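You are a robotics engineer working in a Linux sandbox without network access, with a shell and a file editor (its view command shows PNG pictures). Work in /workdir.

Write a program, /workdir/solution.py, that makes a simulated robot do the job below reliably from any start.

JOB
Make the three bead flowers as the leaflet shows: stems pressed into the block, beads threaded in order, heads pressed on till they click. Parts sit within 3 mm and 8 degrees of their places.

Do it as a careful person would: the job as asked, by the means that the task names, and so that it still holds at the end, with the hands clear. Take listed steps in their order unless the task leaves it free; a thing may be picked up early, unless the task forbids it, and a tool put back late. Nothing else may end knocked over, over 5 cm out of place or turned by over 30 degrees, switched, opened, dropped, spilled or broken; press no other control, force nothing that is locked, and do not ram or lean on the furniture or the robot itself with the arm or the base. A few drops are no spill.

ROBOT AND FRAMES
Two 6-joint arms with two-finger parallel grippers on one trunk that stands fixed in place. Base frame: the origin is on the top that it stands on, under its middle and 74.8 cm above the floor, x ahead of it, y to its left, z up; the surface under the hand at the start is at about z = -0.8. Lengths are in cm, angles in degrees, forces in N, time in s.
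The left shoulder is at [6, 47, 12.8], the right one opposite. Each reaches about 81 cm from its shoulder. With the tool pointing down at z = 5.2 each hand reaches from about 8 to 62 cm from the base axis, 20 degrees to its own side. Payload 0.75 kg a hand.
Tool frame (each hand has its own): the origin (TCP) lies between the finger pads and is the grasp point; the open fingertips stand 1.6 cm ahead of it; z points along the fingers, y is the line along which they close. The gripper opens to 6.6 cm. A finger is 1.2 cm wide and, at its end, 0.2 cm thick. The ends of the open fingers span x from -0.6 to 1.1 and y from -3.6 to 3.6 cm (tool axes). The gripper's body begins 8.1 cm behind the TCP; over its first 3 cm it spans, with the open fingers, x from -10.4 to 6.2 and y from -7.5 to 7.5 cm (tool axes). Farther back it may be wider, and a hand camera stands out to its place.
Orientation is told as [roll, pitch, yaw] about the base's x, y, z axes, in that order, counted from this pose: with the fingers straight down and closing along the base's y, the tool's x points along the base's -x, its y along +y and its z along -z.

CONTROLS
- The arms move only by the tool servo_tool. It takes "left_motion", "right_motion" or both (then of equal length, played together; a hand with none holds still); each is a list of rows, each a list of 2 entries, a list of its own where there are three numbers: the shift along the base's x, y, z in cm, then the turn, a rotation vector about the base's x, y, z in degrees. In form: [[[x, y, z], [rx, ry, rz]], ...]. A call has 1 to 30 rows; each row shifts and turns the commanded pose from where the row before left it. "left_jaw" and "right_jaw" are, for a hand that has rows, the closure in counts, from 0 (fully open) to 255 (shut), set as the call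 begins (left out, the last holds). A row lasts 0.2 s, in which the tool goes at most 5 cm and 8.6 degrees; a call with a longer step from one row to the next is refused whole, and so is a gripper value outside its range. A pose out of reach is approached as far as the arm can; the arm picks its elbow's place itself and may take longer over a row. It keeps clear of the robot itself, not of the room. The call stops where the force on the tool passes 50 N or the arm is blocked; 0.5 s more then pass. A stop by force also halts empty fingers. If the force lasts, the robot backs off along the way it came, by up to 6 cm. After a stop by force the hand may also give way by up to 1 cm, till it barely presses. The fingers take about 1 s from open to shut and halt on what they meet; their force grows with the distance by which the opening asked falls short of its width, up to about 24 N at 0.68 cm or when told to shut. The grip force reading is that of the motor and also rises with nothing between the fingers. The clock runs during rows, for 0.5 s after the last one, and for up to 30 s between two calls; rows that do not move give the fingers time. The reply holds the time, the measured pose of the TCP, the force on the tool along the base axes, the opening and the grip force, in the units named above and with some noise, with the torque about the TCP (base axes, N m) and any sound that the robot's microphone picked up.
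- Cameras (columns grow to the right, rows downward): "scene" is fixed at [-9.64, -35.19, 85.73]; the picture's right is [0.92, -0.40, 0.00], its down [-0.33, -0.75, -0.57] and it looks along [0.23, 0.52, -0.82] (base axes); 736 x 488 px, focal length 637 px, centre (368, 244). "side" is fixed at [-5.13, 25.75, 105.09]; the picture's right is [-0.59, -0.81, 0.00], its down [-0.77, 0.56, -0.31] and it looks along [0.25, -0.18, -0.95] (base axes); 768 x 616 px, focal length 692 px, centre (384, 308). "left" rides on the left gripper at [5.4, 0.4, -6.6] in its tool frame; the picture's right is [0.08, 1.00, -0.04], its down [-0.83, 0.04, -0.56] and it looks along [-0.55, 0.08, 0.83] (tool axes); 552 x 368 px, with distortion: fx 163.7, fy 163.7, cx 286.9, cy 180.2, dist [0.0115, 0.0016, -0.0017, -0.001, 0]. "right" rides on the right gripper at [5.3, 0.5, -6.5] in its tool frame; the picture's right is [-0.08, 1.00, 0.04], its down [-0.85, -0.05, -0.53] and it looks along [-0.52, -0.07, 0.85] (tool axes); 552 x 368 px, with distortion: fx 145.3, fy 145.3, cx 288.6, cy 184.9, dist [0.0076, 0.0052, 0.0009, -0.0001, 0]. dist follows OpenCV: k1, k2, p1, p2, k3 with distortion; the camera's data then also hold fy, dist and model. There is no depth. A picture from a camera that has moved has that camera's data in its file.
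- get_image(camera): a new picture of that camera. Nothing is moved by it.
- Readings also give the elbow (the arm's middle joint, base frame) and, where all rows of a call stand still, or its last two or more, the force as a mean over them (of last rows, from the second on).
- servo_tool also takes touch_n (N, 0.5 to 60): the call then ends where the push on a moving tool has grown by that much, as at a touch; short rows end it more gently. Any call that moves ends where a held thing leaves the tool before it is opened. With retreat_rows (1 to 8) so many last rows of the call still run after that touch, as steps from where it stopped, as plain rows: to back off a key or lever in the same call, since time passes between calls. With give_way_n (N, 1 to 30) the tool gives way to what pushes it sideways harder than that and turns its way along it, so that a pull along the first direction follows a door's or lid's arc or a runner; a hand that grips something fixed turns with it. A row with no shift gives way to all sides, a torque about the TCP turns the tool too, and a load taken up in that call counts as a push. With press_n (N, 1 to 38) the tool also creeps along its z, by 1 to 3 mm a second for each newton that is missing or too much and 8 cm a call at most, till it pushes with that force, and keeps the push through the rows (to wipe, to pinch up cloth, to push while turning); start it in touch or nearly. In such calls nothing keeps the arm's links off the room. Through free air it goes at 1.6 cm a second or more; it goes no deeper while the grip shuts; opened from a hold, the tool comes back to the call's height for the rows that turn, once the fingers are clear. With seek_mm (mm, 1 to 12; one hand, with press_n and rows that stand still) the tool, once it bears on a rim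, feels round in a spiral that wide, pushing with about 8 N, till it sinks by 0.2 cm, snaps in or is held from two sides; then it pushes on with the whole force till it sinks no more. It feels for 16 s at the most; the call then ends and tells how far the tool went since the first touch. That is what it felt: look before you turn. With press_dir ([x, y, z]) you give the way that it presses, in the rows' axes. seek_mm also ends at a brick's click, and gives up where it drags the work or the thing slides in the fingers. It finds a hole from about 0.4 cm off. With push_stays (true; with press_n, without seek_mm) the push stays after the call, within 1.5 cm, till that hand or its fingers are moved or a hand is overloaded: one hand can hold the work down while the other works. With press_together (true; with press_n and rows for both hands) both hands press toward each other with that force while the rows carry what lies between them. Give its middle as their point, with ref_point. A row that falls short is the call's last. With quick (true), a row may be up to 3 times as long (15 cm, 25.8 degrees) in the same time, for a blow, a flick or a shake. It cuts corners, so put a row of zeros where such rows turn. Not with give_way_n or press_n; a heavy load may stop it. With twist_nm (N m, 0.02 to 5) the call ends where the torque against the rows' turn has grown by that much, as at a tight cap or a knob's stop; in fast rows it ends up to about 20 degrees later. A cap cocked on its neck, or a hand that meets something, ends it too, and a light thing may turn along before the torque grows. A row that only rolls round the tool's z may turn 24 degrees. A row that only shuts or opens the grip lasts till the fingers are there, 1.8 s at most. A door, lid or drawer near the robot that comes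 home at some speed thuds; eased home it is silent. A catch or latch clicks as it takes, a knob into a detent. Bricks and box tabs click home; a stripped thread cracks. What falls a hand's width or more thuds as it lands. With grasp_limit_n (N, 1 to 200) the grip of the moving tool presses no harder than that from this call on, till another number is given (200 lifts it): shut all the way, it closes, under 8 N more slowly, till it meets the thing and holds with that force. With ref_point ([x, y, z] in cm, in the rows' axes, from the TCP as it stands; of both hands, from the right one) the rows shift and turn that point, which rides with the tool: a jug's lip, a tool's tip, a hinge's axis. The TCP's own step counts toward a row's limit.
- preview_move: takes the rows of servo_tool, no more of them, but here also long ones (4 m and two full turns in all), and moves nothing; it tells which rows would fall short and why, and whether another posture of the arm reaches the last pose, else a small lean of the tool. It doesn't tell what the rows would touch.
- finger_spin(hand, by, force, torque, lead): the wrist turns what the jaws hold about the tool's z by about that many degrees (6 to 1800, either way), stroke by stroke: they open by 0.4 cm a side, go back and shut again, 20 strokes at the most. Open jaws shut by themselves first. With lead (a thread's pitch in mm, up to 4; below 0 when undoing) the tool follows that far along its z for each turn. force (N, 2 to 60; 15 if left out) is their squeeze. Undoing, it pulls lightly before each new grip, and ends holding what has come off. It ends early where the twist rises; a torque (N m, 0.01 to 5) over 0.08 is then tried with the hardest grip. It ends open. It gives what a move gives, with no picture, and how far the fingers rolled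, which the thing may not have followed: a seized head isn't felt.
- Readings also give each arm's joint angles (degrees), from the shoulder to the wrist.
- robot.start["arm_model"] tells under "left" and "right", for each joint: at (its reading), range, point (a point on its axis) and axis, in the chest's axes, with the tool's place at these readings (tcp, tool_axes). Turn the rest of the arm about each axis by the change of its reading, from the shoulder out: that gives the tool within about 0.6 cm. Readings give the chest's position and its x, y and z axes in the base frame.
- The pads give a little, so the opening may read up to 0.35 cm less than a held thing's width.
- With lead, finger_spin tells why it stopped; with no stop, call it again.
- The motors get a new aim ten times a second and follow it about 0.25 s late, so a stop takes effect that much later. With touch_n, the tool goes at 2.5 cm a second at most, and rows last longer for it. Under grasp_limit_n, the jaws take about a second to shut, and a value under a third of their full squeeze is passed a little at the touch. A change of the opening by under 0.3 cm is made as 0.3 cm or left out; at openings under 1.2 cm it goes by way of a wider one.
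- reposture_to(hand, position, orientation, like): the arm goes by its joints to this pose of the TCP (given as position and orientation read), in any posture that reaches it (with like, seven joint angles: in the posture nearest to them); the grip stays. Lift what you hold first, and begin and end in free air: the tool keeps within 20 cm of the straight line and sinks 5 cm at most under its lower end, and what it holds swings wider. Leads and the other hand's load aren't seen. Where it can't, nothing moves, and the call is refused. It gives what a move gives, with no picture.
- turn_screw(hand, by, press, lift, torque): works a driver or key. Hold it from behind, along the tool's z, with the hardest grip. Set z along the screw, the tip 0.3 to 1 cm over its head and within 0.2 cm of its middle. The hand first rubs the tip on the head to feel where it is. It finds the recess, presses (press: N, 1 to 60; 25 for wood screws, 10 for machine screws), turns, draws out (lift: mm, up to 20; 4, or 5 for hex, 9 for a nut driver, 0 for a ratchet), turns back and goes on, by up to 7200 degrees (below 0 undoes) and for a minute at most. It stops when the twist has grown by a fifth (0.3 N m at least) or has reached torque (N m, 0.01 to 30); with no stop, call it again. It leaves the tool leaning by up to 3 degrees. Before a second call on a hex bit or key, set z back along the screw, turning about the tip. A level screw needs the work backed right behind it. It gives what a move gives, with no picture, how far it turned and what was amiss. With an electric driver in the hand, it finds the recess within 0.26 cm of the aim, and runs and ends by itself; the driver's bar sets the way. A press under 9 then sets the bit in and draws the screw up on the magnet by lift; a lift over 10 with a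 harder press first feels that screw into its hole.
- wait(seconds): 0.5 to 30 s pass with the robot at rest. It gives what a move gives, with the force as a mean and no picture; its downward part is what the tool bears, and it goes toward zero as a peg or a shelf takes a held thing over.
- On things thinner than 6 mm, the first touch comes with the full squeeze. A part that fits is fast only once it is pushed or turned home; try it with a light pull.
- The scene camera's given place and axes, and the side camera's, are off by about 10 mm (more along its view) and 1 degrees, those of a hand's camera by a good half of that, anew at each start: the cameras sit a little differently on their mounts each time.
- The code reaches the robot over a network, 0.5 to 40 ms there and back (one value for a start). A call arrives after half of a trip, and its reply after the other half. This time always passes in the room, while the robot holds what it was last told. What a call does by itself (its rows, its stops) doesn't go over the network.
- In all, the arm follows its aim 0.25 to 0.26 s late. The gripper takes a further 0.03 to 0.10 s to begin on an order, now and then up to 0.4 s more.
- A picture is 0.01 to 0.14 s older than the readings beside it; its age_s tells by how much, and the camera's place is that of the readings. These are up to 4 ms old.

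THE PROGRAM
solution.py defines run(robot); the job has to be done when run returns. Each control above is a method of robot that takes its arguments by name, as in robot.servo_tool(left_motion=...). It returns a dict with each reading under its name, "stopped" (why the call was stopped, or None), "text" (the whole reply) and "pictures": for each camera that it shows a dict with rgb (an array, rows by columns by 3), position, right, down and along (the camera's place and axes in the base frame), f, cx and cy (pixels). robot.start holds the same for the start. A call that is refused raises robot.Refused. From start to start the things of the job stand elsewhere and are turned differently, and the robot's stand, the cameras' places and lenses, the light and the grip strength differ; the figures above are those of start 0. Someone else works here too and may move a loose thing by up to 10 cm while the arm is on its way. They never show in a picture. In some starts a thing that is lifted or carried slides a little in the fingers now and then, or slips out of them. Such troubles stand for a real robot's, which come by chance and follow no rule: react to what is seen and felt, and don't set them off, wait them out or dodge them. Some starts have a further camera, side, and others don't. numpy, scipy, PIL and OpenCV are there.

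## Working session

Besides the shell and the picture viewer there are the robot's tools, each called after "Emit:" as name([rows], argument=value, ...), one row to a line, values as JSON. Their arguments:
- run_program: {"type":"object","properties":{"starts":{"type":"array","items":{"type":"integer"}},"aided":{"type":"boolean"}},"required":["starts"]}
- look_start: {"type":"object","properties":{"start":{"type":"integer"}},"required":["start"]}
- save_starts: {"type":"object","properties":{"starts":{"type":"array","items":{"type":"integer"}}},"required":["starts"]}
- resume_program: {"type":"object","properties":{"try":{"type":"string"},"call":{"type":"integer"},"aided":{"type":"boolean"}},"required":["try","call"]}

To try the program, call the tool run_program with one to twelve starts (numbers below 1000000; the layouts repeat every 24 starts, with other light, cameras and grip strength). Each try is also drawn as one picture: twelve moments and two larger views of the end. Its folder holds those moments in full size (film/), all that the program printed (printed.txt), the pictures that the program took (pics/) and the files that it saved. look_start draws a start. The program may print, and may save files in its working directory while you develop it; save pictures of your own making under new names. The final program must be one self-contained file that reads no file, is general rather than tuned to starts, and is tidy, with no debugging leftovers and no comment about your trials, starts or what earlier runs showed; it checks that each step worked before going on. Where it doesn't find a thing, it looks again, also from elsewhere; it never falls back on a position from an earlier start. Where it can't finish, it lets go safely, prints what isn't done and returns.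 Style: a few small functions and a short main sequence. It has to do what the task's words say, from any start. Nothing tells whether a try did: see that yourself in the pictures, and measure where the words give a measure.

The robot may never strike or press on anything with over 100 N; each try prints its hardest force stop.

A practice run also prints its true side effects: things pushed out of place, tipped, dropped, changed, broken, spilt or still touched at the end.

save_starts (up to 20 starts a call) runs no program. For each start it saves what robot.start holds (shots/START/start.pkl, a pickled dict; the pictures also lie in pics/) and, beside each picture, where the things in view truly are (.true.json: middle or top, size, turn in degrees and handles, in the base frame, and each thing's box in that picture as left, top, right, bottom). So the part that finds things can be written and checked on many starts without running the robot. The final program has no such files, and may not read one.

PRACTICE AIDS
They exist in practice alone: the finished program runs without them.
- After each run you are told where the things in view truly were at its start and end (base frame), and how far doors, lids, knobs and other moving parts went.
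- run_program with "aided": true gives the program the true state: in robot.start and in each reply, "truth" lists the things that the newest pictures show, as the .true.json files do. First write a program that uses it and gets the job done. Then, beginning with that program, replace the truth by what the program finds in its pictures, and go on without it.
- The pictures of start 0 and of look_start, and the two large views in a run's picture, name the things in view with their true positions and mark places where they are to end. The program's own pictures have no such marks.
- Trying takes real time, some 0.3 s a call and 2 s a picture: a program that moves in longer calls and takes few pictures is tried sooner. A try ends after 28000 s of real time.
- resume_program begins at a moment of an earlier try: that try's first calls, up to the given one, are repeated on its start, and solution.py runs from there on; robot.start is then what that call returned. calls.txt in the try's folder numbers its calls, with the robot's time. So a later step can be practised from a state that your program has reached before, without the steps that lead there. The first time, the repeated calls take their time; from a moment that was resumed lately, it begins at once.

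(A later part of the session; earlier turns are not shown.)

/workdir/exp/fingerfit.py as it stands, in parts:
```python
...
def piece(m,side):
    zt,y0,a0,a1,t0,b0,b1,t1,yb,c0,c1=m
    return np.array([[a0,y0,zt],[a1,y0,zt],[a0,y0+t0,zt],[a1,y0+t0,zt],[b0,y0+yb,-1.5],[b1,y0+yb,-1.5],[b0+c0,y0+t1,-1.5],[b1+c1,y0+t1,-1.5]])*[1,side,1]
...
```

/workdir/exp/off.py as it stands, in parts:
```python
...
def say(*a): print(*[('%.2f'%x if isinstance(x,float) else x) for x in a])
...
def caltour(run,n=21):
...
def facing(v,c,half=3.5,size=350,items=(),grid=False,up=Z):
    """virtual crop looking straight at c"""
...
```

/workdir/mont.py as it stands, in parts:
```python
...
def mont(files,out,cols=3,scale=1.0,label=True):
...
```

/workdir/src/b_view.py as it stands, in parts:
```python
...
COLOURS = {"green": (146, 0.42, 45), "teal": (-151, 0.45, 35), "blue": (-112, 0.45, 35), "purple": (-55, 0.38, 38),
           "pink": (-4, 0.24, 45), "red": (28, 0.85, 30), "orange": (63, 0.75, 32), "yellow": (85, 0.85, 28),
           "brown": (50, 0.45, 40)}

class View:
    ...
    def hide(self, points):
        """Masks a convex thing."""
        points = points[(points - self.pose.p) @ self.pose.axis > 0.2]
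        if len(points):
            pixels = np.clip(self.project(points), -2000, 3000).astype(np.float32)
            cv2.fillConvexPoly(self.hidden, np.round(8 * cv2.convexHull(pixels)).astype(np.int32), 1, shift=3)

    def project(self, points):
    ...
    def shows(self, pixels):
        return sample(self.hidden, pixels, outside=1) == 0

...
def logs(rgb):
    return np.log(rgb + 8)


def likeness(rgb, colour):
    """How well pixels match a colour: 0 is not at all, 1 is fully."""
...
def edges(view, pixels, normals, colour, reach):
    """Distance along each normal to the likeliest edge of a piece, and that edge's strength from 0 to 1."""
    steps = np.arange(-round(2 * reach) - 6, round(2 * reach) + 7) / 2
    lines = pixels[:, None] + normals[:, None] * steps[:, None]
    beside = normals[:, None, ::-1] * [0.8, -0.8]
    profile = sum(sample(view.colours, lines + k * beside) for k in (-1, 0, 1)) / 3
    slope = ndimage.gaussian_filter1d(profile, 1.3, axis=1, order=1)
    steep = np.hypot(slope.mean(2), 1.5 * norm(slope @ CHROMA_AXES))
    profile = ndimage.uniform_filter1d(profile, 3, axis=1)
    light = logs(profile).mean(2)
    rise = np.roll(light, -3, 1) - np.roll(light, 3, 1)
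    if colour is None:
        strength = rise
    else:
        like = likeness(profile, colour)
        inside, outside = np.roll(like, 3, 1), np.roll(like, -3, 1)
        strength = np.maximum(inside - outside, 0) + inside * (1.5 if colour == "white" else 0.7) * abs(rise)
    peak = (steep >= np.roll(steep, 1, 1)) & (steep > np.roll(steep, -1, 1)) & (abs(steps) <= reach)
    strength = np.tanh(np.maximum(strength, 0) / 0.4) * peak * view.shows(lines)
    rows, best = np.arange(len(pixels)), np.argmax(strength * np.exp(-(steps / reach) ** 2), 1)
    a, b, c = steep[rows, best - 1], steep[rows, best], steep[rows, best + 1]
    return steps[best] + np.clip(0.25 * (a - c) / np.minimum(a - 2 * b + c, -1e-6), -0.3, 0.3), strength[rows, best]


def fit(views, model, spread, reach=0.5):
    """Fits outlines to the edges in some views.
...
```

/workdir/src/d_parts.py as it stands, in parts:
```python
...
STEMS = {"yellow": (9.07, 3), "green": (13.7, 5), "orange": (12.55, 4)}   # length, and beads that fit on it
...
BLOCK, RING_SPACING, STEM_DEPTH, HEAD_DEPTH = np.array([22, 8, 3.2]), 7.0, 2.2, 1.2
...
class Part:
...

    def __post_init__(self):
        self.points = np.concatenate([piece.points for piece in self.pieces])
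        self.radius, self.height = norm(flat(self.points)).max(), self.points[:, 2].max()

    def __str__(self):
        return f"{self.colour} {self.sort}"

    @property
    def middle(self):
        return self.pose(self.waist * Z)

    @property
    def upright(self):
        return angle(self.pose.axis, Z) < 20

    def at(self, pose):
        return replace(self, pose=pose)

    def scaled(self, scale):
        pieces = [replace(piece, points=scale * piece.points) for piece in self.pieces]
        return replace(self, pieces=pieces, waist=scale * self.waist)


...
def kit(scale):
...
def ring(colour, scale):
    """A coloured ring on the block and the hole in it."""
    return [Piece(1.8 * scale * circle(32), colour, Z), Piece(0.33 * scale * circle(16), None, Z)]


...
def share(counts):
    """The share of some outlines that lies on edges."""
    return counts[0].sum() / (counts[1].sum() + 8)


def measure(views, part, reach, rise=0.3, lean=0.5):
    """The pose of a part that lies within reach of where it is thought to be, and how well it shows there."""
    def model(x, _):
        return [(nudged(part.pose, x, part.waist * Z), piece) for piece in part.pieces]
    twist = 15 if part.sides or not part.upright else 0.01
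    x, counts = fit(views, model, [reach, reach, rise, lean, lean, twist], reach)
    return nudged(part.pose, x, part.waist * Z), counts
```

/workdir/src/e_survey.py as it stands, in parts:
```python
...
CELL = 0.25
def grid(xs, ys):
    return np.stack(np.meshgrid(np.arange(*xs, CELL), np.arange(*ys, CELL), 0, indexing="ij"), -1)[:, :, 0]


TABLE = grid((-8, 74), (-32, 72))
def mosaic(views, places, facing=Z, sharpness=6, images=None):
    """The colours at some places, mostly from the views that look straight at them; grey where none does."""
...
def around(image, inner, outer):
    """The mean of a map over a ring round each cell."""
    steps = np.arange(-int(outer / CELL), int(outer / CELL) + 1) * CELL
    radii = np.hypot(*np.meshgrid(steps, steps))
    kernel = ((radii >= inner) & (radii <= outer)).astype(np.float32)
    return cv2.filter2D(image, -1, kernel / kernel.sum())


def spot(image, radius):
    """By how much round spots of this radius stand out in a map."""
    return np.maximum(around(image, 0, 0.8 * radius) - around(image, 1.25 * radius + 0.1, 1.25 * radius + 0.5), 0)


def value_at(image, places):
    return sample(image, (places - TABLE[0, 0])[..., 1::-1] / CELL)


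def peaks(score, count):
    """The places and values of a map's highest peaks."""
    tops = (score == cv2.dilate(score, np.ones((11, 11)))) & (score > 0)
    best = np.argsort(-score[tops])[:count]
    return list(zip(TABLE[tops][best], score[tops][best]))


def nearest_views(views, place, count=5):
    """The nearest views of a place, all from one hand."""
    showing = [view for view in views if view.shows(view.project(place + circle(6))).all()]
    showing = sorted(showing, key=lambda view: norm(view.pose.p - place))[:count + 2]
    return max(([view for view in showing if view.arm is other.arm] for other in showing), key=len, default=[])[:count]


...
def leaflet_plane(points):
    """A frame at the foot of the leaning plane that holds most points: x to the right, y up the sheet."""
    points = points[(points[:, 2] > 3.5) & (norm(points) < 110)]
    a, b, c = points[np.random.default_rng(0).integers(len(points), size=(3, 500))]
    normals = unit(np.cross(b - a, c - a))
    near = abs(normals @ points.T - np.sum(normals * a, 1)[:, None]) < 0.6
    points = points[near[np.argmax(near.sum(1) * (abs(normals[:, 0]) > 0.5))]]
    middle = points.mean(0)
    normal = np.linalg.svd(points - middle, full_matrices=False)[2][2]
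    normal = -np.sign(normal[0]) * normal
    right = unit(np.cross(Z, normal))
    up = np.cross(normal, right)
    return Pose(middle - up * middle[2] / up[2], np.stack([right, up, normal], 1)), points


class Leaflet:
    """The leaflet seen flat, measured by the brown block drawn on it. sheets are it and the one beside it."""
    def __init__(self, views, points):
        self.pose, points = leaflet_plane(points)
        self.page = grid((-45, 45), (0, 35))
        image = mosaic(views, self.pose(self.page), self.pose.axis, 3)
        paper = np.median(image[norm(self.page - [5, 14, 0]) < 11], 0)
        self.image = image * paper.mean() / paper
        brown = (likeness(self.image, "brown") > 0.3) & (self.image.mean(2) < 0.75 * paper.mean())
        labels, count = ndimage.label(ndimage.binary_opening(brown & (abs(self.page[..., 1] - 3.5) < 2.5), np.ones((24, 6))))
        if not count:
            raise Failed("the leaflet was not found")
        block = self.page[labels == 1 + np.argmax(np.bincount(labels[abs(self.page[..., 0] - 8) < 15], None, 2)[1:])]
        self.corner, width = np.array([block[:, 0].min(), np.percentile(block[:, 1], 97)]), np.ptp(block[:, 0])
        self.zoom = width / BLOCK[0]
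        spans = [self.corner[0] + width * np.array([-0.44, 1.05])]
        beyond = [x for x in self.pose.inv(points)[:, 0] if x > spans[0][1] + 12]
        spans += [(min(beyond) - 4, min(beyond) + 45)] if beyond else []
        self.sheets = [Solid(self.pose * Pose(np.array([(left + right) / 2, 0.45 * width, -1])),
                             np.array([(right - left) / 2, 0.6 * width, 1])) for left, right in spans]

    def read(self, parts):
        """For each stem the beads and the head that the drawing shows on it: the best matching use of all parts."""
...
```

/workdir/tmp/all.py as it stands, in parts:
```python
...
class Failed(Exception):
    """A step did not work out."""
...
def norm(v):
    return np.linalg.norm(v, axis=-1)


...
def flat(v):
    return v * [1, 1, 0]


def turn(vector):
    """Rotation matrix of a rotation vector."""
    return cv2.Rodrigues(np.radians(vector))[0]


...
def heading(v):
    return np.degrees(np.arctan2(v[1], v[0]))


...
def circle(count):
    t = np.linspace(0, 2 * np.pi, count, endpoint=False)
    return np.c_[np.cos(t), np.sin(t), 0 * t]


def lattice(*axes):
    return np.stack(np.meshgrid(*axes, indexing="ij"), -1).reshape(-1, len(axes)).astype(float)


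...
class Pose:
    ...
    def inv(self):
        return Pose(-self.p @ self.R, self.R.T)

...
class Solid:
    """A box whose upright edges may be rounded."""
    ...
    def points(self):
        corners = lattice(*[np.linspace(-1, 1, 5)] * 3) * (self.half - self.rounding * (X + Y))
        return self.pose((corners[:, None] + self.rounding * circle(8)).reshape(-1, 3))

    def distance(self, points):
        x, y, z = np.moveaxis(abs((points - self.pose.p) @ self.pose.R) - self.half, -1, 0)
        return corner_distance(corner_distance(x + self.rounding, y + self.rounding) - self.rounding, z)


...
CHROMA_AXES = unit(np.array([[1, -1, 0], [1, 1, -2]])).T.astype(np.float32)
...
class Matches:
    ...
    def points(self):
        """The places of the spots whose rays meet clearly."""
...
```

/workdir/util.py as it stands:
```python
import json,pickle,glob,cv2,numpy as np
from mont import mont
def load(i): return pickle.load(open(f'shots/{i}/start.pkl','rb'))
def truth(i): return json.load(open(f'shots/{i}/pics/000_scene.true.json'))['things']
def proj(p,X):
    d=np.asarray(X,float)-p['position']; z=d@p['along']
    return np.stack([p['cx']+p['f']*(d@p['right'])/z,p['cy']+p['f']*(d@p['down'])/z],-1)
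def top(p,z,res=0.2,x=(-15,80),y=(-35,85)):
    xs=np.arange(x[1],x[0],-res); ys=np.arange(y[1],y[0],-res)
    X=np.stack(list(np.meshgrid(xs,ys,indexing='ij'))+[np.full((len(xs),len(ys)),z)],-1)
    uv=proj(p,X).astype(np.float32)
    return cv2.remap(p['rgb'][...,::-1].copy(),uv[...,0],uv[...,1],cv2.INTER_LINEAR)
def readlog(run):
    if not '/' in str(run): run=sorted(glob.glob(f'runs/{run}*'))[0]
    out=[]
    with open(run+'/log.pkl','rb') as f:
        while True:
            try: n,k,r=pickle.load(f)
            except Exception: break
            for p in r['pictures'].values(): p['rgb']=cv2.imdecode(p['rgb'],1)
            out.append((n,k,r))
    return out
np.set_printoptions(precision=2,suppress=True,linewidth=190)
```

```bash
cd /workdir && python3 - <<'E'
s=open('/workdir/src/e_survey.py').read()
s=s.replace("points[(points[:, 2] > 3.5) & (norm(points) < 110)]","points[(points[:, 2] > 3.5) & (norm(points) < 110)]")
s=s.replace('''    middle = points.mean(0)
    normal = np.linalg.svd(points - middle, full_matrices=False)[2][2]
''','''    middle = points[points[:, 1] > -22].mean(0)
    normal = np.linalg.svd(points - middle, full_matrices=False)[2][2]
''').replace("np.bincount(labels[abs(self.page[..., 0] - 8) < 15], None, 2)[1:]","np.bincount(labels.ravel())[1:]").replace("grid((-45, 45), (0, 35))","grid((-25, 38), (0, 35))")
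open('/workdir/src/e_survey.py','w').write(s)
s=open('/workdir/src/d_parts.py').read()
s=s.replace('''    def at(self, pose):''','''    @property
    def solid(self):
        half = np.array([self.radius, self.radius, self.height / 2])
        return Solid(self.pose * Pose(half * Z), half, self.radius)

    def resting(self, place, lean, yaw):
        """The part as it lies with its middle over a place, leaning towards the yaw."""
        rotation = turn(Z * yaw) @ turn(Y * lean) @ turn(Z * 180 / (self.sides or 0.5))
        return self.at(Pose(place - flat(rotation[:, 2]) * self.waist - Z * np.min(self.points @ rotation[2]), rotation))

    def at(self, pose):''')
open('/workdir/src/d_parts.py','w').write(s)
E
cat > src/f_scene.py <<'E'


# ---------------------------------------------------------------- the scene

RACK = np.array([20.5, 6.5, 3.0])
USUAL_TABLE, SURE = -0.5, 0.5   # SURE is the share of an outline that must show


@dataclass(eq=False)
class Flower:
    parts: list          # stem, beads, head
    foot: Pose = None    # the middle of its ring on the block
    done: int = 0

    def seat(self, index):
        """How far above the ring the foot of one of its parts belongs."""
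        stem = self.parts[0]
        scale = stem.height / STEMS[stem.colour][0]
        return {"stem": -STEM_DEPTH * scale, "head": stem.height - (STEM_DEPTH + HEAD_DEPTH) * scale,
                "bead": sum(part.height for part in self.parts[1:index])}[self.parts[index].sort]

    def stand(self, foot):
        self.foot = foot
        for index, part in enumerate(self.parts[:self.done]):
            part.pose = foot * Pose(Z * self.seat(index), turn(Z * heading((foot.inv * part.pose).R[:, 0])))


def find_block(views):
    """The pose of the block's top, with x from the yellow ring to the orange one, and the scale of the kit."""
    image = mosaic(views, TABLE + Z * (USUAL_TABLE + BLOCK[2]), sharpness=3)
    yellow, green, orange = (spot(likeness(image, colour), 1.8) + 0.02 for colour in STEMS)
    ways, found = RING_SPACING * circle(120), []
    for place, score in peaks(green, 8):
        scores = score * value_at(yellow, place - ways) * value_at(orange, place + ways)
        found.append((scores.max(), Pose(place + Z * (USUAL_TABLE + BLOCK[2]), turn(Z * 3.0 * scores.argmax()))))
    guess = max(found, key=lambda item: item[0])[1]

    def model(x, _):
        top = Pose(guess.p + x[:3], turn(Z * x[3]) @ guess.R * (1 + x[4]))
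        return [(top * Pose(X * RING_SPACING * (i - 1)), piece) for i, colour in enumerate(STEMS) for piece in ring(colour, 1)]
    x, counts = fit(nearest_views(views, guess.p, 8), model, [1, 1, 0.6, 5, 0.06], 1.0)
    if share(counts) < 0.3:
        raise Failed("the block was not found")
    return Pose(guess.p + x[:3], turn(Z * x[3]) @ guess.R), 1 + x[4]


class Scene:
    """What is known of the things on the table."""

    def __init__(self, views, points):
        self.leaflet = Leaflet(views, points)
        self.block, self.scale = find_block(views)
        self.table = self.block.p[2] - BLOCK[2] * self.scale
        self.flowers = [Flower([part.scaled(self.scale) for part in parts]) for parts in self.leaflet.read(kit(1))]
        self.rack, self.clutter = [], []
        self.survey(views)
        image = mosaic(views, TABLE + Z * self.table, sharpness=3)
        self.wall, self.clutter = self.find_wall(image), self.find_clutter(mosaic(views, TABLE + Z * (self.table + 1.5)))

    @property
    def parts(self):
        return [part for flower in self.flowers for part in flower.parts]

    @property
    def loose(self):
        return [part for flower in self.flowers for part in flower.parts[flower.done:]]

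    @property
    def stands(self):
        half = BLOCK * self.scale / 2
        return [Solid(self.block + -half * Z, half, 2)] + self.rack

    def ground(self, places):
        """The places on the table, the block or the rack under some points."""
        height = np.full(places.shape[:-1], self.table)
        for stand in self.stands:
            height[stand.distance(flat(places) + stand.pose.p * Z) < 0] = stand.pose.p[2] + stand.half[2]
        return flat(places) + height[..., None] * Z

    def survey(self, views):
        """Finds the block and all loose parts in views from above."""
        for view, sheet in itertools.product(views, self.leaflet.sheets):
            view.hide(sheet.points)
        self.block = find_block(views)[0]
        for index, flower in enumerate(self.flowers):
            flower.stand(self.block * Pose(X * RING_SPACING * self.scale * (index - 1)))
        for part in self.loose:
            part.pose = None
        hands = [[view for view in views if view.arm is arm] for arm in dict.fromkeys(view.arm for view in views)]
        for stem in [part for part in self.loose if part.sort == "stem"]:
            self.choose(stem, views, [self.stem_map(stem, views)])
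        self.rack = self.rack or [self.find_rack()]
        ground = self.ground(TABLE)
        layers = [{height: mosaic(own, ground + Z * height * self.scale, sharpness=4) for height in (1.1, 2.0, 2.6)}
                  for own in hands]
        for part in sorted(self.loose, key=lambda part: (part.sort == "bead", part.colour == "white", -part.radius)):
            if part.sort != "stem":
                self.choose(part, views, [part_map(part, images) for images in layers])

    def stem_map(self, stem, views):
        """How well a thin upright line of the stem's colour and length shows at each place."""
        lines = [cv2.morphologyEx(likeness(view.colours, stem.colour), cv2.MORPH_TOPHAT, np.ones((13, 13))) for view in views]
        lines = [cv2.merge([cv2.dilate(line, np.ones((3, 3)))] * 2) for line in lines]
        layers = [mosaic(views, TABLE + Z * (self.table + height), sharpness=1, images=lines)[..., 0]
                  for height in np.linspace(RACK[2] + 0.6, stem.height, 4)]
        return np.mean(np.sqrt(layers), 0) ** 2

    def choose(self, part, views, maps):
        """Puts a part at that free peak of the maps where its outline fits best, if it fits at all."""
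        taken = [other.solid for other in self.parts if other.pose is not None]
        places = [(self.ground(place), score) for place, score in peaks(np.max(maps, 0), 14)]
        places = [(place, score) for place, score in places if all(solid.distance(place + Z) > 0.4 for solid in taken)]
        places = [(place, score) for place, score in places[:4] if score > 0.5 * places[0][1]]
        for usual in (True, False):
            found = [(*self.match(part, views, place, usual), score) for place, score in places]
            say("  ", part, [(place[:2], round(float(s), 2), round(float(f), 2)) for (place, s), (_, f, _) in zip(places, found)])  #DEV
            pose, shown, _ = max(found, key=lambda item: item[1] ** 2 * item[2], default=(None, 0, 0))
            if shown > SURE:
                part.pose = pose
                return

    def match(self, part, views, place, usual):
        """The best fitting pose of a part near a place, among those it usually has or those that a fall gives."""
        views = nearest_views(views, place + Z * min(part.height, 7))
        if part.sort == "stem":
            guesses = [part.resting(flat(place) + Z * (self.table + 0.6), 0, 0)]
        elif usual != (part.colour == "red"):
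            guesses = [part.resting(place, 0, yaw) for yaw in (np.arange(3) * 120 / part.sides if part.sides else [0])]
        else:
            guesses = [part.resting(place, 78 if part.sort == "head" else 90, yaw) for yaw in np.arange(0, 360, 45.0)]
        found = [measure(views, guess, 0.8, lean=3 if part.sort == "stem" else 0.5) for guess in guesses]
        pose, counts = max(found, key=lambda item: certainty(part, item[1]))
        return pose, certainty(part, counts)

    def find_rack(self):
        stems = [flower.parts[0] for flower in self.flowers]
        if any(stem.pose is None for stem in stems):
            raise Failed("not all stems were found")
        a, b = max(itertools.combinations([stem.pose(Z) for stem in stems], 2), key=lambda pair: norm(pair[0] - pair[1]))
        half = RACK * self.scale / 2
        return Solid(Pose(flat(a + b) / 2 + Z * (self.table + half[2]), turn(Z * heading(b - a))), half)

    def find_wall(self, image):
        """The wall on the left, which runs square to the leaflet along the edge of the wooden table."""
        frame = Pose(Z * 0.0, turn(Z * heading(-self.leaflet.pose.R[:, 0])))
        things = np.concatenate([thing.points for thing in self.rack + [p.solid for p in self.parts if p.pose is not None]])
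        lines = frame.inv(things)[:, 0].max() + np.arange(-1, 14, CELL)
        wood = value_at(likeness(image, "wood"), frame(lattice(lines, np.arange(-60, -18), [0]))).reshape(len(lines), -1)
        drop = np.percentile(wood[:-6] - wood[6:], 60, axis=1)
        edge = lines[3 + np.argmax(drop)] if drop.max() > 0.08 else lines[-1]
        say("wall", lines[4], edge, drop.max())  #DEV
        return Solid(frame * Pose(X * (edge + 21)), np.array([20, 200, 200]))

    def find_clutter(self, image):
        """Low posts on the coloured things that are no part of the kit."""
        coloured = np.max([likeness(image, colour) for colour in ("blue", "green", "red", "orange", "yellow")], 0) > 0.55
        places = TABLE[::6, ::6][coloured[::6, ::6]] + Z * (self.table + 1.1)
        for thing in self.stands + [part.solid for part in self.parts if part.pose is not None]:
            places = places[thing.distance(places) > 1.5]
        return [Solid(Pose(place), np.array([1.3, 1.3, 1.1]), 1.3) for place in places]


def part_map(part, images):
    """How much each place looks like a bead or a head, in mosaics made at several heights."""
    top = images[min(images, key=lambda height: abs(height - part.height))]
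    body = images[1.1 if part.height < 2.4 else 2.0]
    colour = spot(likeness(body, part.colour), 0.95 * part.radius)
    if part.sort == "head":
        eye = spot(likeness(top, "yellow"), 0.8)
        if part.colour == "white":
            return eye * around(likeness(body, "white"), 1.2, 1.9)
        return colour * (eye + 0.05 if part.sides else 1)
    hole = np.minimum(spot(-logs(top).mean(2), 0.35), 0.5)
    if part.colour == "white":
        return (hole + 0.05) * around(likeness(top, "white") * top.mean(2) / 255, 0.5, 1.0)
    return colour * (hole + 0.2)
E
cat >> src/d_parts.py <<'E'


def certainty(part, counts):
    """How well a part shows: the mean share of its outlines of each colour, and of its hole, that lies on edges."""
    colours = np.array([str(piece.colour) for piece in part.pieces])
    groups = [counts[:, colours == colour] for colour in set(colours)]
    return np.mean([share(group) for group in groups if group[1].sum() > 0.08 * counts[1].sum()] or [0])
E
sed -i 's/"brown": (50, 0.45, 40)}/"brown": (50, 0.45, 40), "wood": (65, 0.4, 60)}/' src/b_view.py
cat >> exp/off.py <<'E'
def plot(S,V,h=1.5):
    im=mosaic(V,TABLE+Z*(S.table+h)).astype(np.uint8);im=np.ascontiguousarray(im[...,::-1])
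    def poly(pts,c): cv2.polylines(im,[cv2.convexHull(np.round((pts-TABLE[0,0])[:,1::-1]/CELL).astype(np.int32))],True,c)
    for s in S.stands+S.leaflet.sheets+[S.wall]: poly(s.points,(0,0,255))
    for s in S.clutter: poly(s.pose.p[None]+.1*circle(4),(0,0,0))
    for p in S.parts:
        if p.pose is not None: poly(p.middle+1.4*(p.pose(p.points)-p.middle),(255,0,0))
    return im[::-1,::-1]
NAMES=[None,'green bead','orange bead','pink bead','purple bead','green bead','yellow bead','orange bead','white bead','teal bead','pink bead','purple bead','green bead','yellow stem','blue head','green stem']
def check(S,T):
    E=[min([p.pose(Z*p.height/2)-t['centre'] for p in S.parts if str(p)==n and p.pose is not None] or [np.ones(3)*99],key=norm) for n,t in list(zip(NAMES,T))[1:]];m=np.median(E,0)
    return 'shift',m,'table %.2f scale %.3f'%(S.table-T[0]['foot_top_z'][0],S.scale*22/T[0]['size'][0]),[(n,e-m) for n,e in zip(NAMES[1:],E) if norm(e-m)>.55],'missing',[str(p) for p in S.parts if p.pose is None]
E
cat > tmp/s.py <<'E'
exec(open('exp/off.py').read())
ims=[]
if len(sys.argv)<3: say=lambda *a:None
for run in sorted(glob.glob(sys.argv[1])):
    A,V,T,P=caltour(run);t=time.time()
    try: S=Scene(V,P)
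    except Failed as e: print(run,e);continue
    print(run[5:],'%.0fs'%(time.time()-t),*check(S,T));ims.append(plot(S,V));pickle.dump(S,open('tmp/scene_%s.pkl'%run[5:],'wb'))
mont(ims,'tmp/a.png',4)
E
export OMP_NUM_THREADS=1 OPENBLAS_NUM_THREADS=1; python3 tmp/s.py 'runs/022*7[25]' v
```

```text
   yellow stem [(array([45.75, 41.5 ]), 0.87, 0.81)]
   green stem [(array([50.75, 37.75]), 0.67, 0.78), (array([24.75, -5.75]), 0.34, 0.18)]
   orange stem [(array([40.75, 45.  ]), 0.71, 0.88)]
   blue head [(array([31.75, -2.75]), 0.53, 0.87)]
   red head [(array([23.  , 13.25]), 0.71, 0.8)]
   white head [(array([ 34.75, -12.25]), 0.73, 0.84)]
   orange bead [(array([  7.25, -23.  ]), 0.4, 0.17), (array([12.5, 32.5]), 0.38, 0.88), (array([14.  , 24.25]), 0.36, 0.89), (array([  9.5, -24.5]), 0.29, 0.2)]
   orange bead [(array([  7.25, -23.  ]), 0.4, 0.17), (array([12.5, 32.5]), 0.38, 0.88), (array([  9.5, -24.5]), 0.29, 0.2), (array([ 22. , -25.5]), 0.26, 0.19)]
   purple bead [(array([ 1.25, -9.75]), 0.71, 0.54), (array([29.5, 36.5]), 0.57, 0.86)]
   purple bead [(array([ 1.25, -9.75]), 0.71, 0.54)]
   green bead [(array([ 35.25, -18.75]), 0.75, 0.83), (array([22.  , -0.25]), 0.74, 0.88), (array([25.5 , -5.75]), 0.71, 0.9)]
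   pink bead [(array([15. , 15.5]), 0.75, 0.85)]
   green bead [(array([ 35.25, -18.75]), 0.75, 0.83), (array([22.  , -0.25]), 0.74, 0.88)]
   pink bead [(array([44.5, 11. ]), 0.15, 0.0), (array([ 22.  , -23.25]), 0.1, 0.14), (array([ 22.  , -24.75]), 0.09, 0.3)]
   pink bead [(array([44.5, 11. ]), 0.15, 0.0), (array([ 22.  , -23.25]), 0.1, 0.16), (array([ 22.  , -24.75]), 0.09, 0.24)]
   green bead [(array([ 35.25, -18.75]), 0.75, 0.83)]
   yellow bead [(array([14., 11.]), 0.49, 0.8), (array([ 10., -24.]), 0.47, 0.28), (array([  7.75, -21.75]), 0.37, 0.41), (array([ 11.75, -31.25]), 0.32, 0.44)]
   teal bead [(array([ 30.25, -22.5 ]), 0.07, 0.18), (array([ 33.75, -26.25]), 0.05, 0.08), (array([ 35.  , -31.75]), 0.04, 0.13), (array([ 31.5 , -29.75]), 0.04, 0.18)]
   teal bead [(array([ 30.25, -22.5 ]), 0.07, 0.21), (array([ 33.75, -26.25]), 0.05, 0.2), (array([ 35.  , -31.75]), 0.04, 0.25), (array([ 31.5 , -29.75]), 0.04, 0.48)]
   white bead [(array([ 17. , -12.5]), 0.46, 0.62)]
wall 58.27 63.77 0.68166584
022_start72 12s shift [0.48 0.04 0.07] table 0.15 scale 0.999 [('pink bead', array([-29.93,   4.55,  -0.09])), ('teal bead', array([98.52, 98.96, 98.93]))] missing ['teal bead', 'pink bead']
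   yellow stem [(array([29.  , 55.25]), 1.0, 0.78), (array([34.75, 59.25]), 0.6, 0.75), (array([41.75, 20.25]), 0.6, 0.25)]
   green stem [(array([40.25, 62.25]), 0.61, 0.69), (array([34.5, 22. ]), 0.42, 0.14), (array([41.25, 66.25]), 0.33, 0.72)]
   orange stem [(array([34.75, 59.25]), 0.91, 0.83)]
   blue head [(array([35.5 , 47.25]), 0.87, 0.94)]
   red head [(array([15.5 , 24.25]), 0.55, 0.79)]
   white head [(array([44.  , 33.25]), 0.62, 0.77), (array([11., -4.]), 0.48, 0.1)]
   orange bead [(array([17.25, 60.5 ]), 0.53, 0.92), (array([18.25,  4.  ]), 0.36, 0.9)]
   orange bead [(array([18.25,  4.  ]), 0.36, 0.9), (array([17.25, 57.5 ]), 0.26, 0.15), (array([ 27., -16.]), 0.26, 0.27), (array([11. , -4.5]), 0.23, 0.32)]
   purple bead [(array([37.25, -7.5 ]), 0.77, 0.9), (array([38.5 , 12.75]), 0.76, 0.92)]
   purple bead [(array([37.25, -7.5 ]), 0.77, 0.9)]
   green bead [(array([25.75, 11.75]), 0.76, 0.89), (array([39.75, 40.75]), 0.71, 0.92), (array([30.25, 33.25]), 0.66, 0.89), (array([35.5, 20. ]), 0.39, 0.23)]
   pink bead [(array([46.  , -0.75]), 0.81, 0.87), (array([17.  , 13.25]), 0.72, 0.81)]
   green bead [(array([25.75, 11.75]), 0.76, 0.89), (array([30.25, 33.25]), 0.66, 0.89), (array([35.5, 20. ]), 0.39, 0.23)]
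   pink bead [(array([17.  , 13.25]), 0.72, 0.81)]
   green bead [(array([30.25, 33.25]), 0.66, 0.89), (array([35.5, 20. ]), 0.39, 0.23)]
   yellow bead [(array([10.75, -5.25]), 0.36, 0.77), (array([42.5, 18. ]), 0.24, 0.14), (array([ 27., -15.]), 0.22, 0.27), (array([ 29.  , -17.25]), 0.22, 0.35)]
   teal bead [(array([ 7.  , 29.25]), 0.78, 0.78)]
   white bead [(array([23.25, 40.75]), 0.5, 0.57), (array([ 66.  , -21.25]), 0.34, 0.1), (array([-7.25, -2.75]), 0.32, 0.15), (array([-7.75, 65.25]), 0.31, 0.32)]
wall 62.47 64.47 0.28387567
022_start75 10s shift [-0.52  0.19 -0.07] table -0.07 scale 1.003 [] missing []
```

```bash
cd /workdir && sed -i 's/pixels = np.clip(self.project(points), -2000, 3000).astype(np.float32)/pixels = self.project(points).astype(np.float32)/' src/b_view.py && export OMP_NUM_THREADS=1 OPENBLAS_NUM_THREADS=1; python3 tmp/s.py 'runs/022*'
```

```text
022_start72 12s shift [0.48 0.04 0.07] table 0.15 scale 0.999 [('pink bead', array([-29.93,   4.55,  -0.09])), ('teal bead', array([98.52, 98.96, 98.93]))] missing ['teal bead', 'pink bead']
022_start73 11s shift [0.53 0.07 0.14] table 0.10 scale 1.003 [] missing ['red head']
022_start74 10s shift [-0.09 -0.13 -0.28] table -0.21 scale 1.003 [] missing []
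022_start75 11s shift [-0.52  0.19 -0.07] table -0.07 scale 1.003 [] missing []
022_start76 10s shift [-0.27 -0.37 -0.09] table -0.15 scale 1.001 [('yellow bead', array([-0.48,  0.32,  0.01]))] missing []
022_start77 12s shift [-0.57  0.   -0.01] table 0.02 scale 0.997 [] missing []
022_start78 10s shift [-0.13  0.32 -0.16] table -0.13 scale 1.001 [] missing []
022_start79 11s shift [-0.19 -0.16 -0.12] table -0.07 scale 0.998 [] missing []
022_start80 12s shift [-0.7   0.36 -0.21] table -0.21 scale 1.001 [('pink bead', array([-0.5 ,  0.31, -0.22])), ('yellow stem', array([-0.46,  0.41, -0.01])), ('green stem', array([-0.48,  0.52, -0.01]))] missing []
022_start81 13s shift [-0.03 -0.07  0.03] table 0.10 scale 0.999 [('teal bead', array([99.03, 99.07, 98.97]))] missing ['teal bead']
022_start82 15s shift [-0.52 -0.23 -0.13] table -0.10 scale 1.001 [('green bead', array([-18.03, -15.3 ,  -0.2 ])), ('yellow bead', array([99.52, 99.23, 99.13])), ('white bead', array([99.52, 99.23, 99.13]))] missing ['yellow bead', 'white bead', 'green bead']
022_start83 12s shift [ 0.16 -0.22 -0.34] table -0.21 scale 0.999 [('orange bead', array([ 7.63, 69.23,  0.13]))] missing ['orange bead']
```

View /workdir/tmp/a.png

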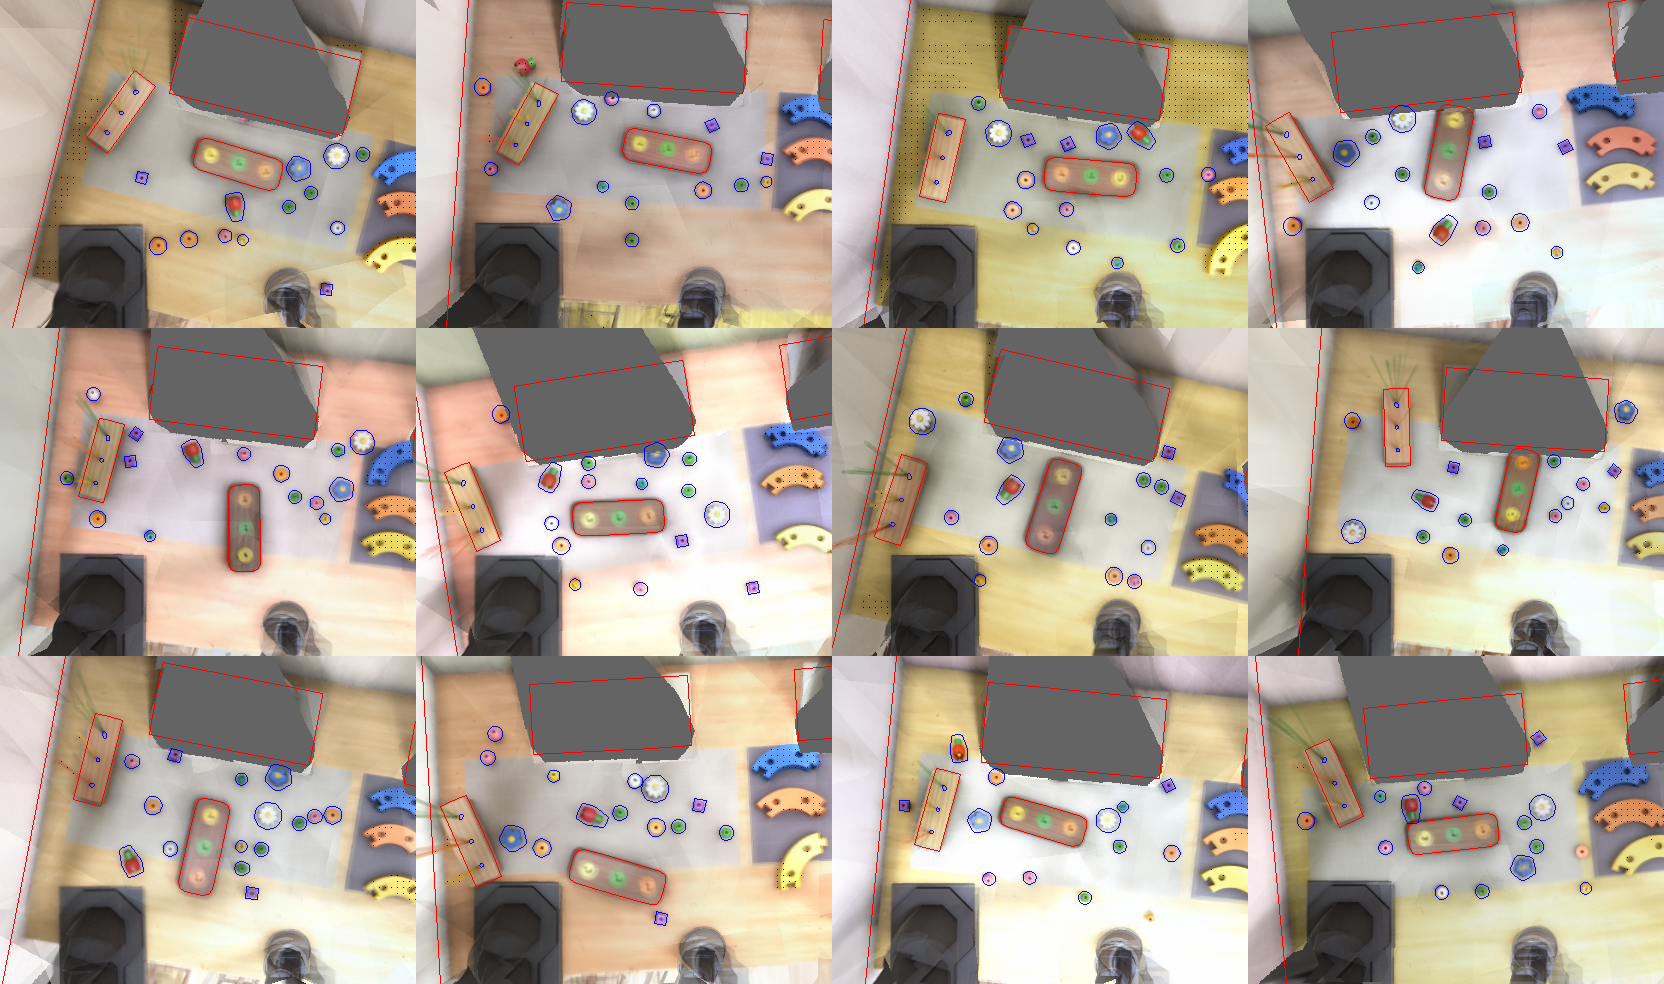

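```bash
cd /workdir && python3 - <<'E'
s=open('/workdir/src/e_survey.py').read()
s=s.replace('''0.45 * width, -1])),
                             np.array([(right - left) / 2, 0.6 * width, 1]))''','''0.52 * width, -0.5])),
                             np.array([(right - left) / 2, 0.54 * width, 0.5]))''')
open('/workdir/src/e_survey.py','w').write(s)
s=open('/workdir/src/f_scene.py').read()
s=s.replace("view.hide(sheet.points)","view.hide(sheet.points[sheet.points[:, 2] > 3])")
s=s.replace("if other.pose is not None]\n        places = [(self.ground","if other.pose is not None] + self.leaflet.sheets\n        places = [(self.ground")
a=s.index('        coloured = np.max');b=s.index('        places = TABLE[::6')
s=s[:a]+'''        usual = cv2.medianBlur(image.astype(np.uint8), 45).astype(np.float32)
        coloured = norm((logs(image) - logs(usual)) @ CHROMA_AXES) > 0.17
'''+s[b:]
s=s.replace('''        image = mosaic(views, TABLE + Z * self.table, sharpness=3)
        self.wall, self.clutter = self.find_wall(image), self.find_clutter(mosaic(views, TABLE + Z * (self.table + 1.5)))
''','''        self.wall = self.find_wall(mosaic(views, TABLE + Z * self.table))
        self.clutter = self.find_clutter(mosaic(views, TABLE + Z * (self.table + 1.5)))
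''').replace("self.rack, self.clutter = [], []","self.rack = []").replace("for thing in self.stands + [part.solid","for thing in self.stands + self.leaflet.sheets + [part.solid")
open('/workdir/src/f_scene.py','w').write(s)
E
export OMP_NUM_THREADS=1 OPENBLAS_NUM_THREADS=1; python3 tmp/s.py 'runs/022*73' v | grep -E 'red|shift';  python3 tmp/s.py 'runs/022*82' v | grep -E 'yellow b|shift';  python3 tmp/s.py 'runs/022*83' v | grep -E 'orange b|red|shift'
cat > tmp/t.py <<'E'
exec(open('exp/off.py').read())
ims=[]
for n,c in((73,[57.5,45,1.3]),(82,[8.4,-7.7,.8]),(83,[24.9,-11.7,0]),(83,[35.5,31,1])):
    A,V,T,P=caltour(f'runs/022_start{n}');c=np.array(c)
    vs=sorted([v for v in V if v.shows(v.project(c))],key=lambda v:norm(v.pose.p-c))[:8];ims+=[facing(v,c,4,170) for v in vs]+[np.zeros((9,9,3),np.uint8)]*(8-len(vs))
mont(ims,'tmp/a.png',8)
E
python3 tmp/t.py
```

```text
   red head [(array([55.5 , 43.75]), 0.7, 0.35), (array([57.75, 47.25]), 0.48, 0.1)]
   red head [(array([55.5 , 43.75]), 0.7, 0.27), (array([57.75, 47.25]), 0.48, 0.05)]
022_start73 12s shift [0.52 0.07 0.14] table 0.10 scale 1.003 [] missing ['red head']
   yellow bead [(array([ 8.5, -6.5]), 0.39, 0.39), (array([ 17. , -22.5]), 0.38, 0.21), (array([ 18.5 , -25.25]), 0.37, 0.35), (array([ 26., -23.]), 0.29, 0.21)]
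   yellow bead [(array([ 8.5, -6.5]), 0.39, 0.48), (array([ 17. , -22.5]), 0.38, 0.19), (array([ 18.5 , -25.25]), 0.37, 0.17), (array([ 26., -23.]), 0.29, 0.16)]
022_start82 15s shift [-0.52 -0.25 -0.15] table -0.10 scale 1.001 [('yellow bead', array([99.52, 99.25, 99.15]))] missing ['yellow bead']
   red head [(array([36.5, 31. ]), 0.77, 0.87)]
   orange bead [(array([32.75, 57.25]), 0.39, 0.88), (array([ 20.25, -23.5 ]), 0.33, 0.21), (array([ 31.75, -18.25]), 0.27, 0.26), (array([ 15.75, -11.75]), 0.22, 0.3)]
   orange bead [(array([ 20.25, -23.5 ]), 0.33, 0.21), (array([ 31.75, -18.25]), 0.27, 0.26), (array([ 15.75, -11.75]), 0.22, 0.3), (array([ 32.75, -15.5 ]), 0.21, 0.25)]
   orange bead [(array([ 20.25, -23.5 ]), 0.33, 0.36), (array([ 31.75, -18.25]), 0.27, 0.47), (array([ 15.75, -11.75]), 0.22, 0.25), (array([ 32.75, -15.5 ]), 0.21, 0.4)]
022_start83 13s shift [ 0.16 -0.22 -0.34] table -0.21 scale 0.999 [('orange bead', array([ 7.63, 69.23,  0.13]))] missing ['orange bead']
```

View /workdir/tmp/a.png

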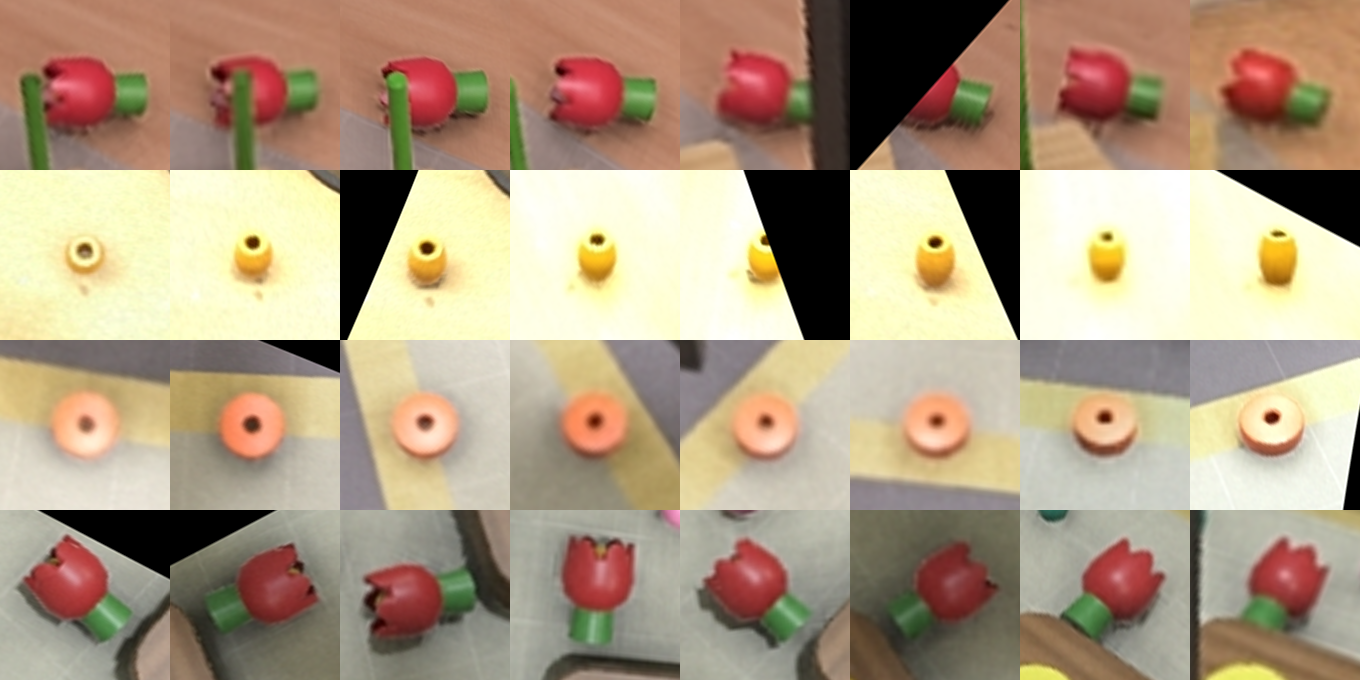

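```bash
cd /workdir && python3 - <<'E'
s=open('/workdir/src/e_survey.py').read()
a=s.index('def spot(');b=s.index('def value_at')
s=s[:a]+'''def spot(image, radius, colour):
    """How clearly a round spot of this radius and colour differs from its surroundings on all sides."""
    values = logs(image) @ np.c_[CHROMA_AXES, np.full(3, 0.12, np.float32)]
    inside, outside = around(values, 0.35 * radius, 0.8 * radius), around(values, 0, 0.3)
    steps = np.round(circle(12)[:, :2] * (1.2 * radius + 0.45) / CELL).astype(int)
    contrast = np.sort([norm(inside - np.roll(outside, step, (0, 1))) for step in steps], 0)[:4].mean(0)
    return np.tanh(contrast / 0.3) * around(np.sqrt(likeness(image, colour)), 0.35 * radius, 0.8 * radius)


def hole(image):
    light = logs(image).mean(2)
    return np.tanh(np.maximum(around(light, 0.55, 0.8) - around(light, 0, 0.3), 0) / 0.4)


'''+s[b:]
open('/workdir/src/e_survey.py','w').write(s)
s=open('/workdir/src/f_scene.py').read()
s=s.replace("spot(likeness(image, colour), 1.8) + 0.02","spot(image, 1.8, colour) + 0.02")
a=s.index('        hands = [[view');b=s.index('    def stem_map')
s=s[:a]+'''        for stem in sorted((part for part in self.loose if part.sort == "stem"), key=lambda part: -part.height):
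            self.choose(stem, views, self.stem_map(stem, views), None, True)
        self.rack = self.rack or [self.find_rack()]
        hands = [[view for view in views if view.arm is arm] for arm in dict.fromkeys(view.arm for view in views)]
        for level, usual in itertools.product((self.table, self.block.p[2]), (True, False)):
            missing = [part for part in self.loose if part.pose is None and part.sort != "stem"]
            layers = [{height: mosaic(own, TABLE + Z * (level + height), sharpness=4) for height in (1.1, 2.0, 2.6)}
                      for own in hands if missing]
            for part in sorted(missing, key=lambda part: (part.sort == "bead", part.colour == "white", -part.radius)):
                self.choose(part, views, np.max([part_map(part, images, usual) for images in layers], 0), level, usual)

'''+s[b:]
a=s.index('    def choose(');b=s.index('    def match(')
s=s[:a]+'''    def choose(self, part, views, scores, level, usual):
        """Puts a part at that free peak of a map where its outline fits best, if it fits at all."""
        taken = [other.solid for other in self.parts if other.pose is not None] + self.leaflet.sheets
        places = [(self.ground(place), score) for place, score in peaks(scores, 20)]
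        places = [(place, score) for place, score in places if all(solid.distance(place + Z) > 0.4 for solid in taken)
                  and (level is None or abs(place[2] - level) < 1)]
        found = [(*self.match(part, views, place, usual), score) for place, score in places[:4] if score > 0.5 * places[0][1]]
        say("  ", part, [(place[:2], round(float(s), 2)) for place, s in places[:3]], [round(float(f[1]), 2) for f in found])  #DEV
        pose, shown, _ = max(found, key=lambda item: item[1] ** 2 * item[2], default=(None, 0, 0))
        if shown > (SURE if usual else SURE + 0.15):
            part.pose = pose

'''+s[b:]
a=s.index('def part_map')
s=s[:a]+'''def part_map(part, images, upright):
    """How much each place looks like a bead or a head, in mosaics made at several heights."""
    top = images[min(images, key=lambda height: abs(height - part.height))]
    body = spot(images[1.1 if part.waist < 1.6 else 2.0], 0.95 * part.radius, part.colour)
    if not upright or part.colour == "red":
        return body
    if part.sort == "head":
        return spot(top, 0.8, "yellow") * around(likeness(top, part.colour), 1.2, 1.9) * (body + 0.3)
    return cv2.dilate(body, np.ones((5, 5))) * hole(top)
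'''
s=s.replace("-0.5, 0.5 ","-0.5, 0.45 ")
open('/workdir/src/f_scene.py','w').write(s)
s=open('/workdir/src/b_view.py').read()
s=s.replace('"orange": (63, 0.75, 32)','"orange": (59, 0.7, 35)')
s=s.replace('''    light = logs(profile).mean(2)
    rise = np.roll(light, -3, 1) - np.roll(light, 3, 1)
    if colour is None:
        strength = rise
''','''    change = np.roll(logs(profile), -3, 1) - np.roll(logs(profile), 3, 1)
    if colour is None:
        strength = change.mean(2)
''').replace('''        strength = np.maximum(inside - outside, 0) + inside * (1.5 if colour == "white" else 0.7) * abs(rise)
''','''        contrast = np.hypot(change.mean(2), norm(change @ CHROMA_AXES)) * (1.5 if colour == "white" else 0.7)
        strength = np.maximum(inside - outside, 0) + inside * contrast
''')
open('/workdir/src/b_view.py','w').write(s)
E
export OMP_NUM_THREADS=1 OPENBLAS_NUM_THREADS=1; python3 tmp/s.py 'runs/022*' v > tmp/s.txt; grep shift tmp/s.txt; python3 - <<'E'
import re,collections
R=collections.defaultdict(list)
for l in open('/workdir/tmp/s.txt'):
    m=re.match(r'\s+(\w+ \w+) \[(.*)\] \[(.*)\]',l)
    if m:
        f=[float(x) for x in m[3].split(',')];s=[float(x) for x in re.findall(r'\]\), ([\d.]+)',m[2])];R[m[1]].append((f[0],s[0],s[1] if len(s)>1 else 0,f[1:]))
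for k,v in R.items(): print(k,'minfit',min(x[0] for x in v),'minscore',min(x[1] for x in v),[(x[0],x[1],x[2],x[3]) for x in v if x[3] and min(x[3])<.6][:8])
E
```

```text
022_start72 16s shift [0.48 0.05 0.09] table 0.15 scale 0.999 [('white bead', array([98.52, 98.95, 98.91]))] missing ['white bead']
022_start73 18s shift [0.52 0.08 0.14] table 0.10 scale 1.003 [('white bead', array([98.48, 98.92, 98.86]))] missing ['white bead', 'red head']
022_start74 11s shift [-0.1  -0.13 -0.29] table -0.21 scale 1.003 [] missing []
022_start75 15s shift [-0.33  0.2  -0.07] table -0.07 scale 1.003 [('orange bead', array([-0.59, -0.11,  0.  ])), ('white bead', array([99.33, 98.8 , 99.07])), ('green stem', array([-0.58,  0.09, -0.06]))] missing ['white bead']
022_start76 12s shift [-0.27 -0.37 -0.09] table -0.15 scale 1.000 [('yellow bead', array([-0.49,  0.32,  0.  ]))] missing []
022_start77 17s shift [-0.53  0.02 -0.01] table 0.02 scale 0.997 [('white bead', array([99.53, 98.98, 99.01]))] missing ['white bead']
022_start78 17s shift [-0.13  0.32 -0.16] table -0.12 scale 1.000 [('orange bead', array([ 7.72, 31.37, -0.04])), ('white bead', array([99.13, 98.68, 99.16]))] missing ['orange bead', 'white bead']
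022_start79 16s shift [-0.19 -0.16 -0.12] table -0.06 scale 0.998 [('white bead', array([99.19, 99.16, 99.12]))] missing ['white bead']
022_start80 15s shift [-0.65  0.41 -0.2 ] table -0.21 scale 1.001 [('pink bead', array([-0.55,  0.26, -0.24])), ('white bead', array([99.65, 98.59, 99.2 ])), ('yellow stem', array([-0.52,  0.36, -0.02])), ('green stem', array([-0.53,  0.47, -0.02]))] missing ['white bead']
022_start81 17s shift [-0.03 -0.06  0.01] table 0.10 scale 0.999 [('white bead', array([99.03, 99.06, 98.99]))] missing ['white bead']
022_start82 17s shift [-0.5  -0.23 -0.18] table -0.10 scale 1.001 [('white bead', array([99.5 , 99.23, 99.18]))] missing ['white bead']
022_start83 16s shift [ 0.17 -0.22 -0.33] table -0.21 scale 0.999 [('orange bead', array([ 7.63, 69.24,  0.11]))] missing ['orange bead']Traceback (most recent call last):
  File "<stdin>", line 6, in <module>
ValueError: could not convert string to float: ''
```

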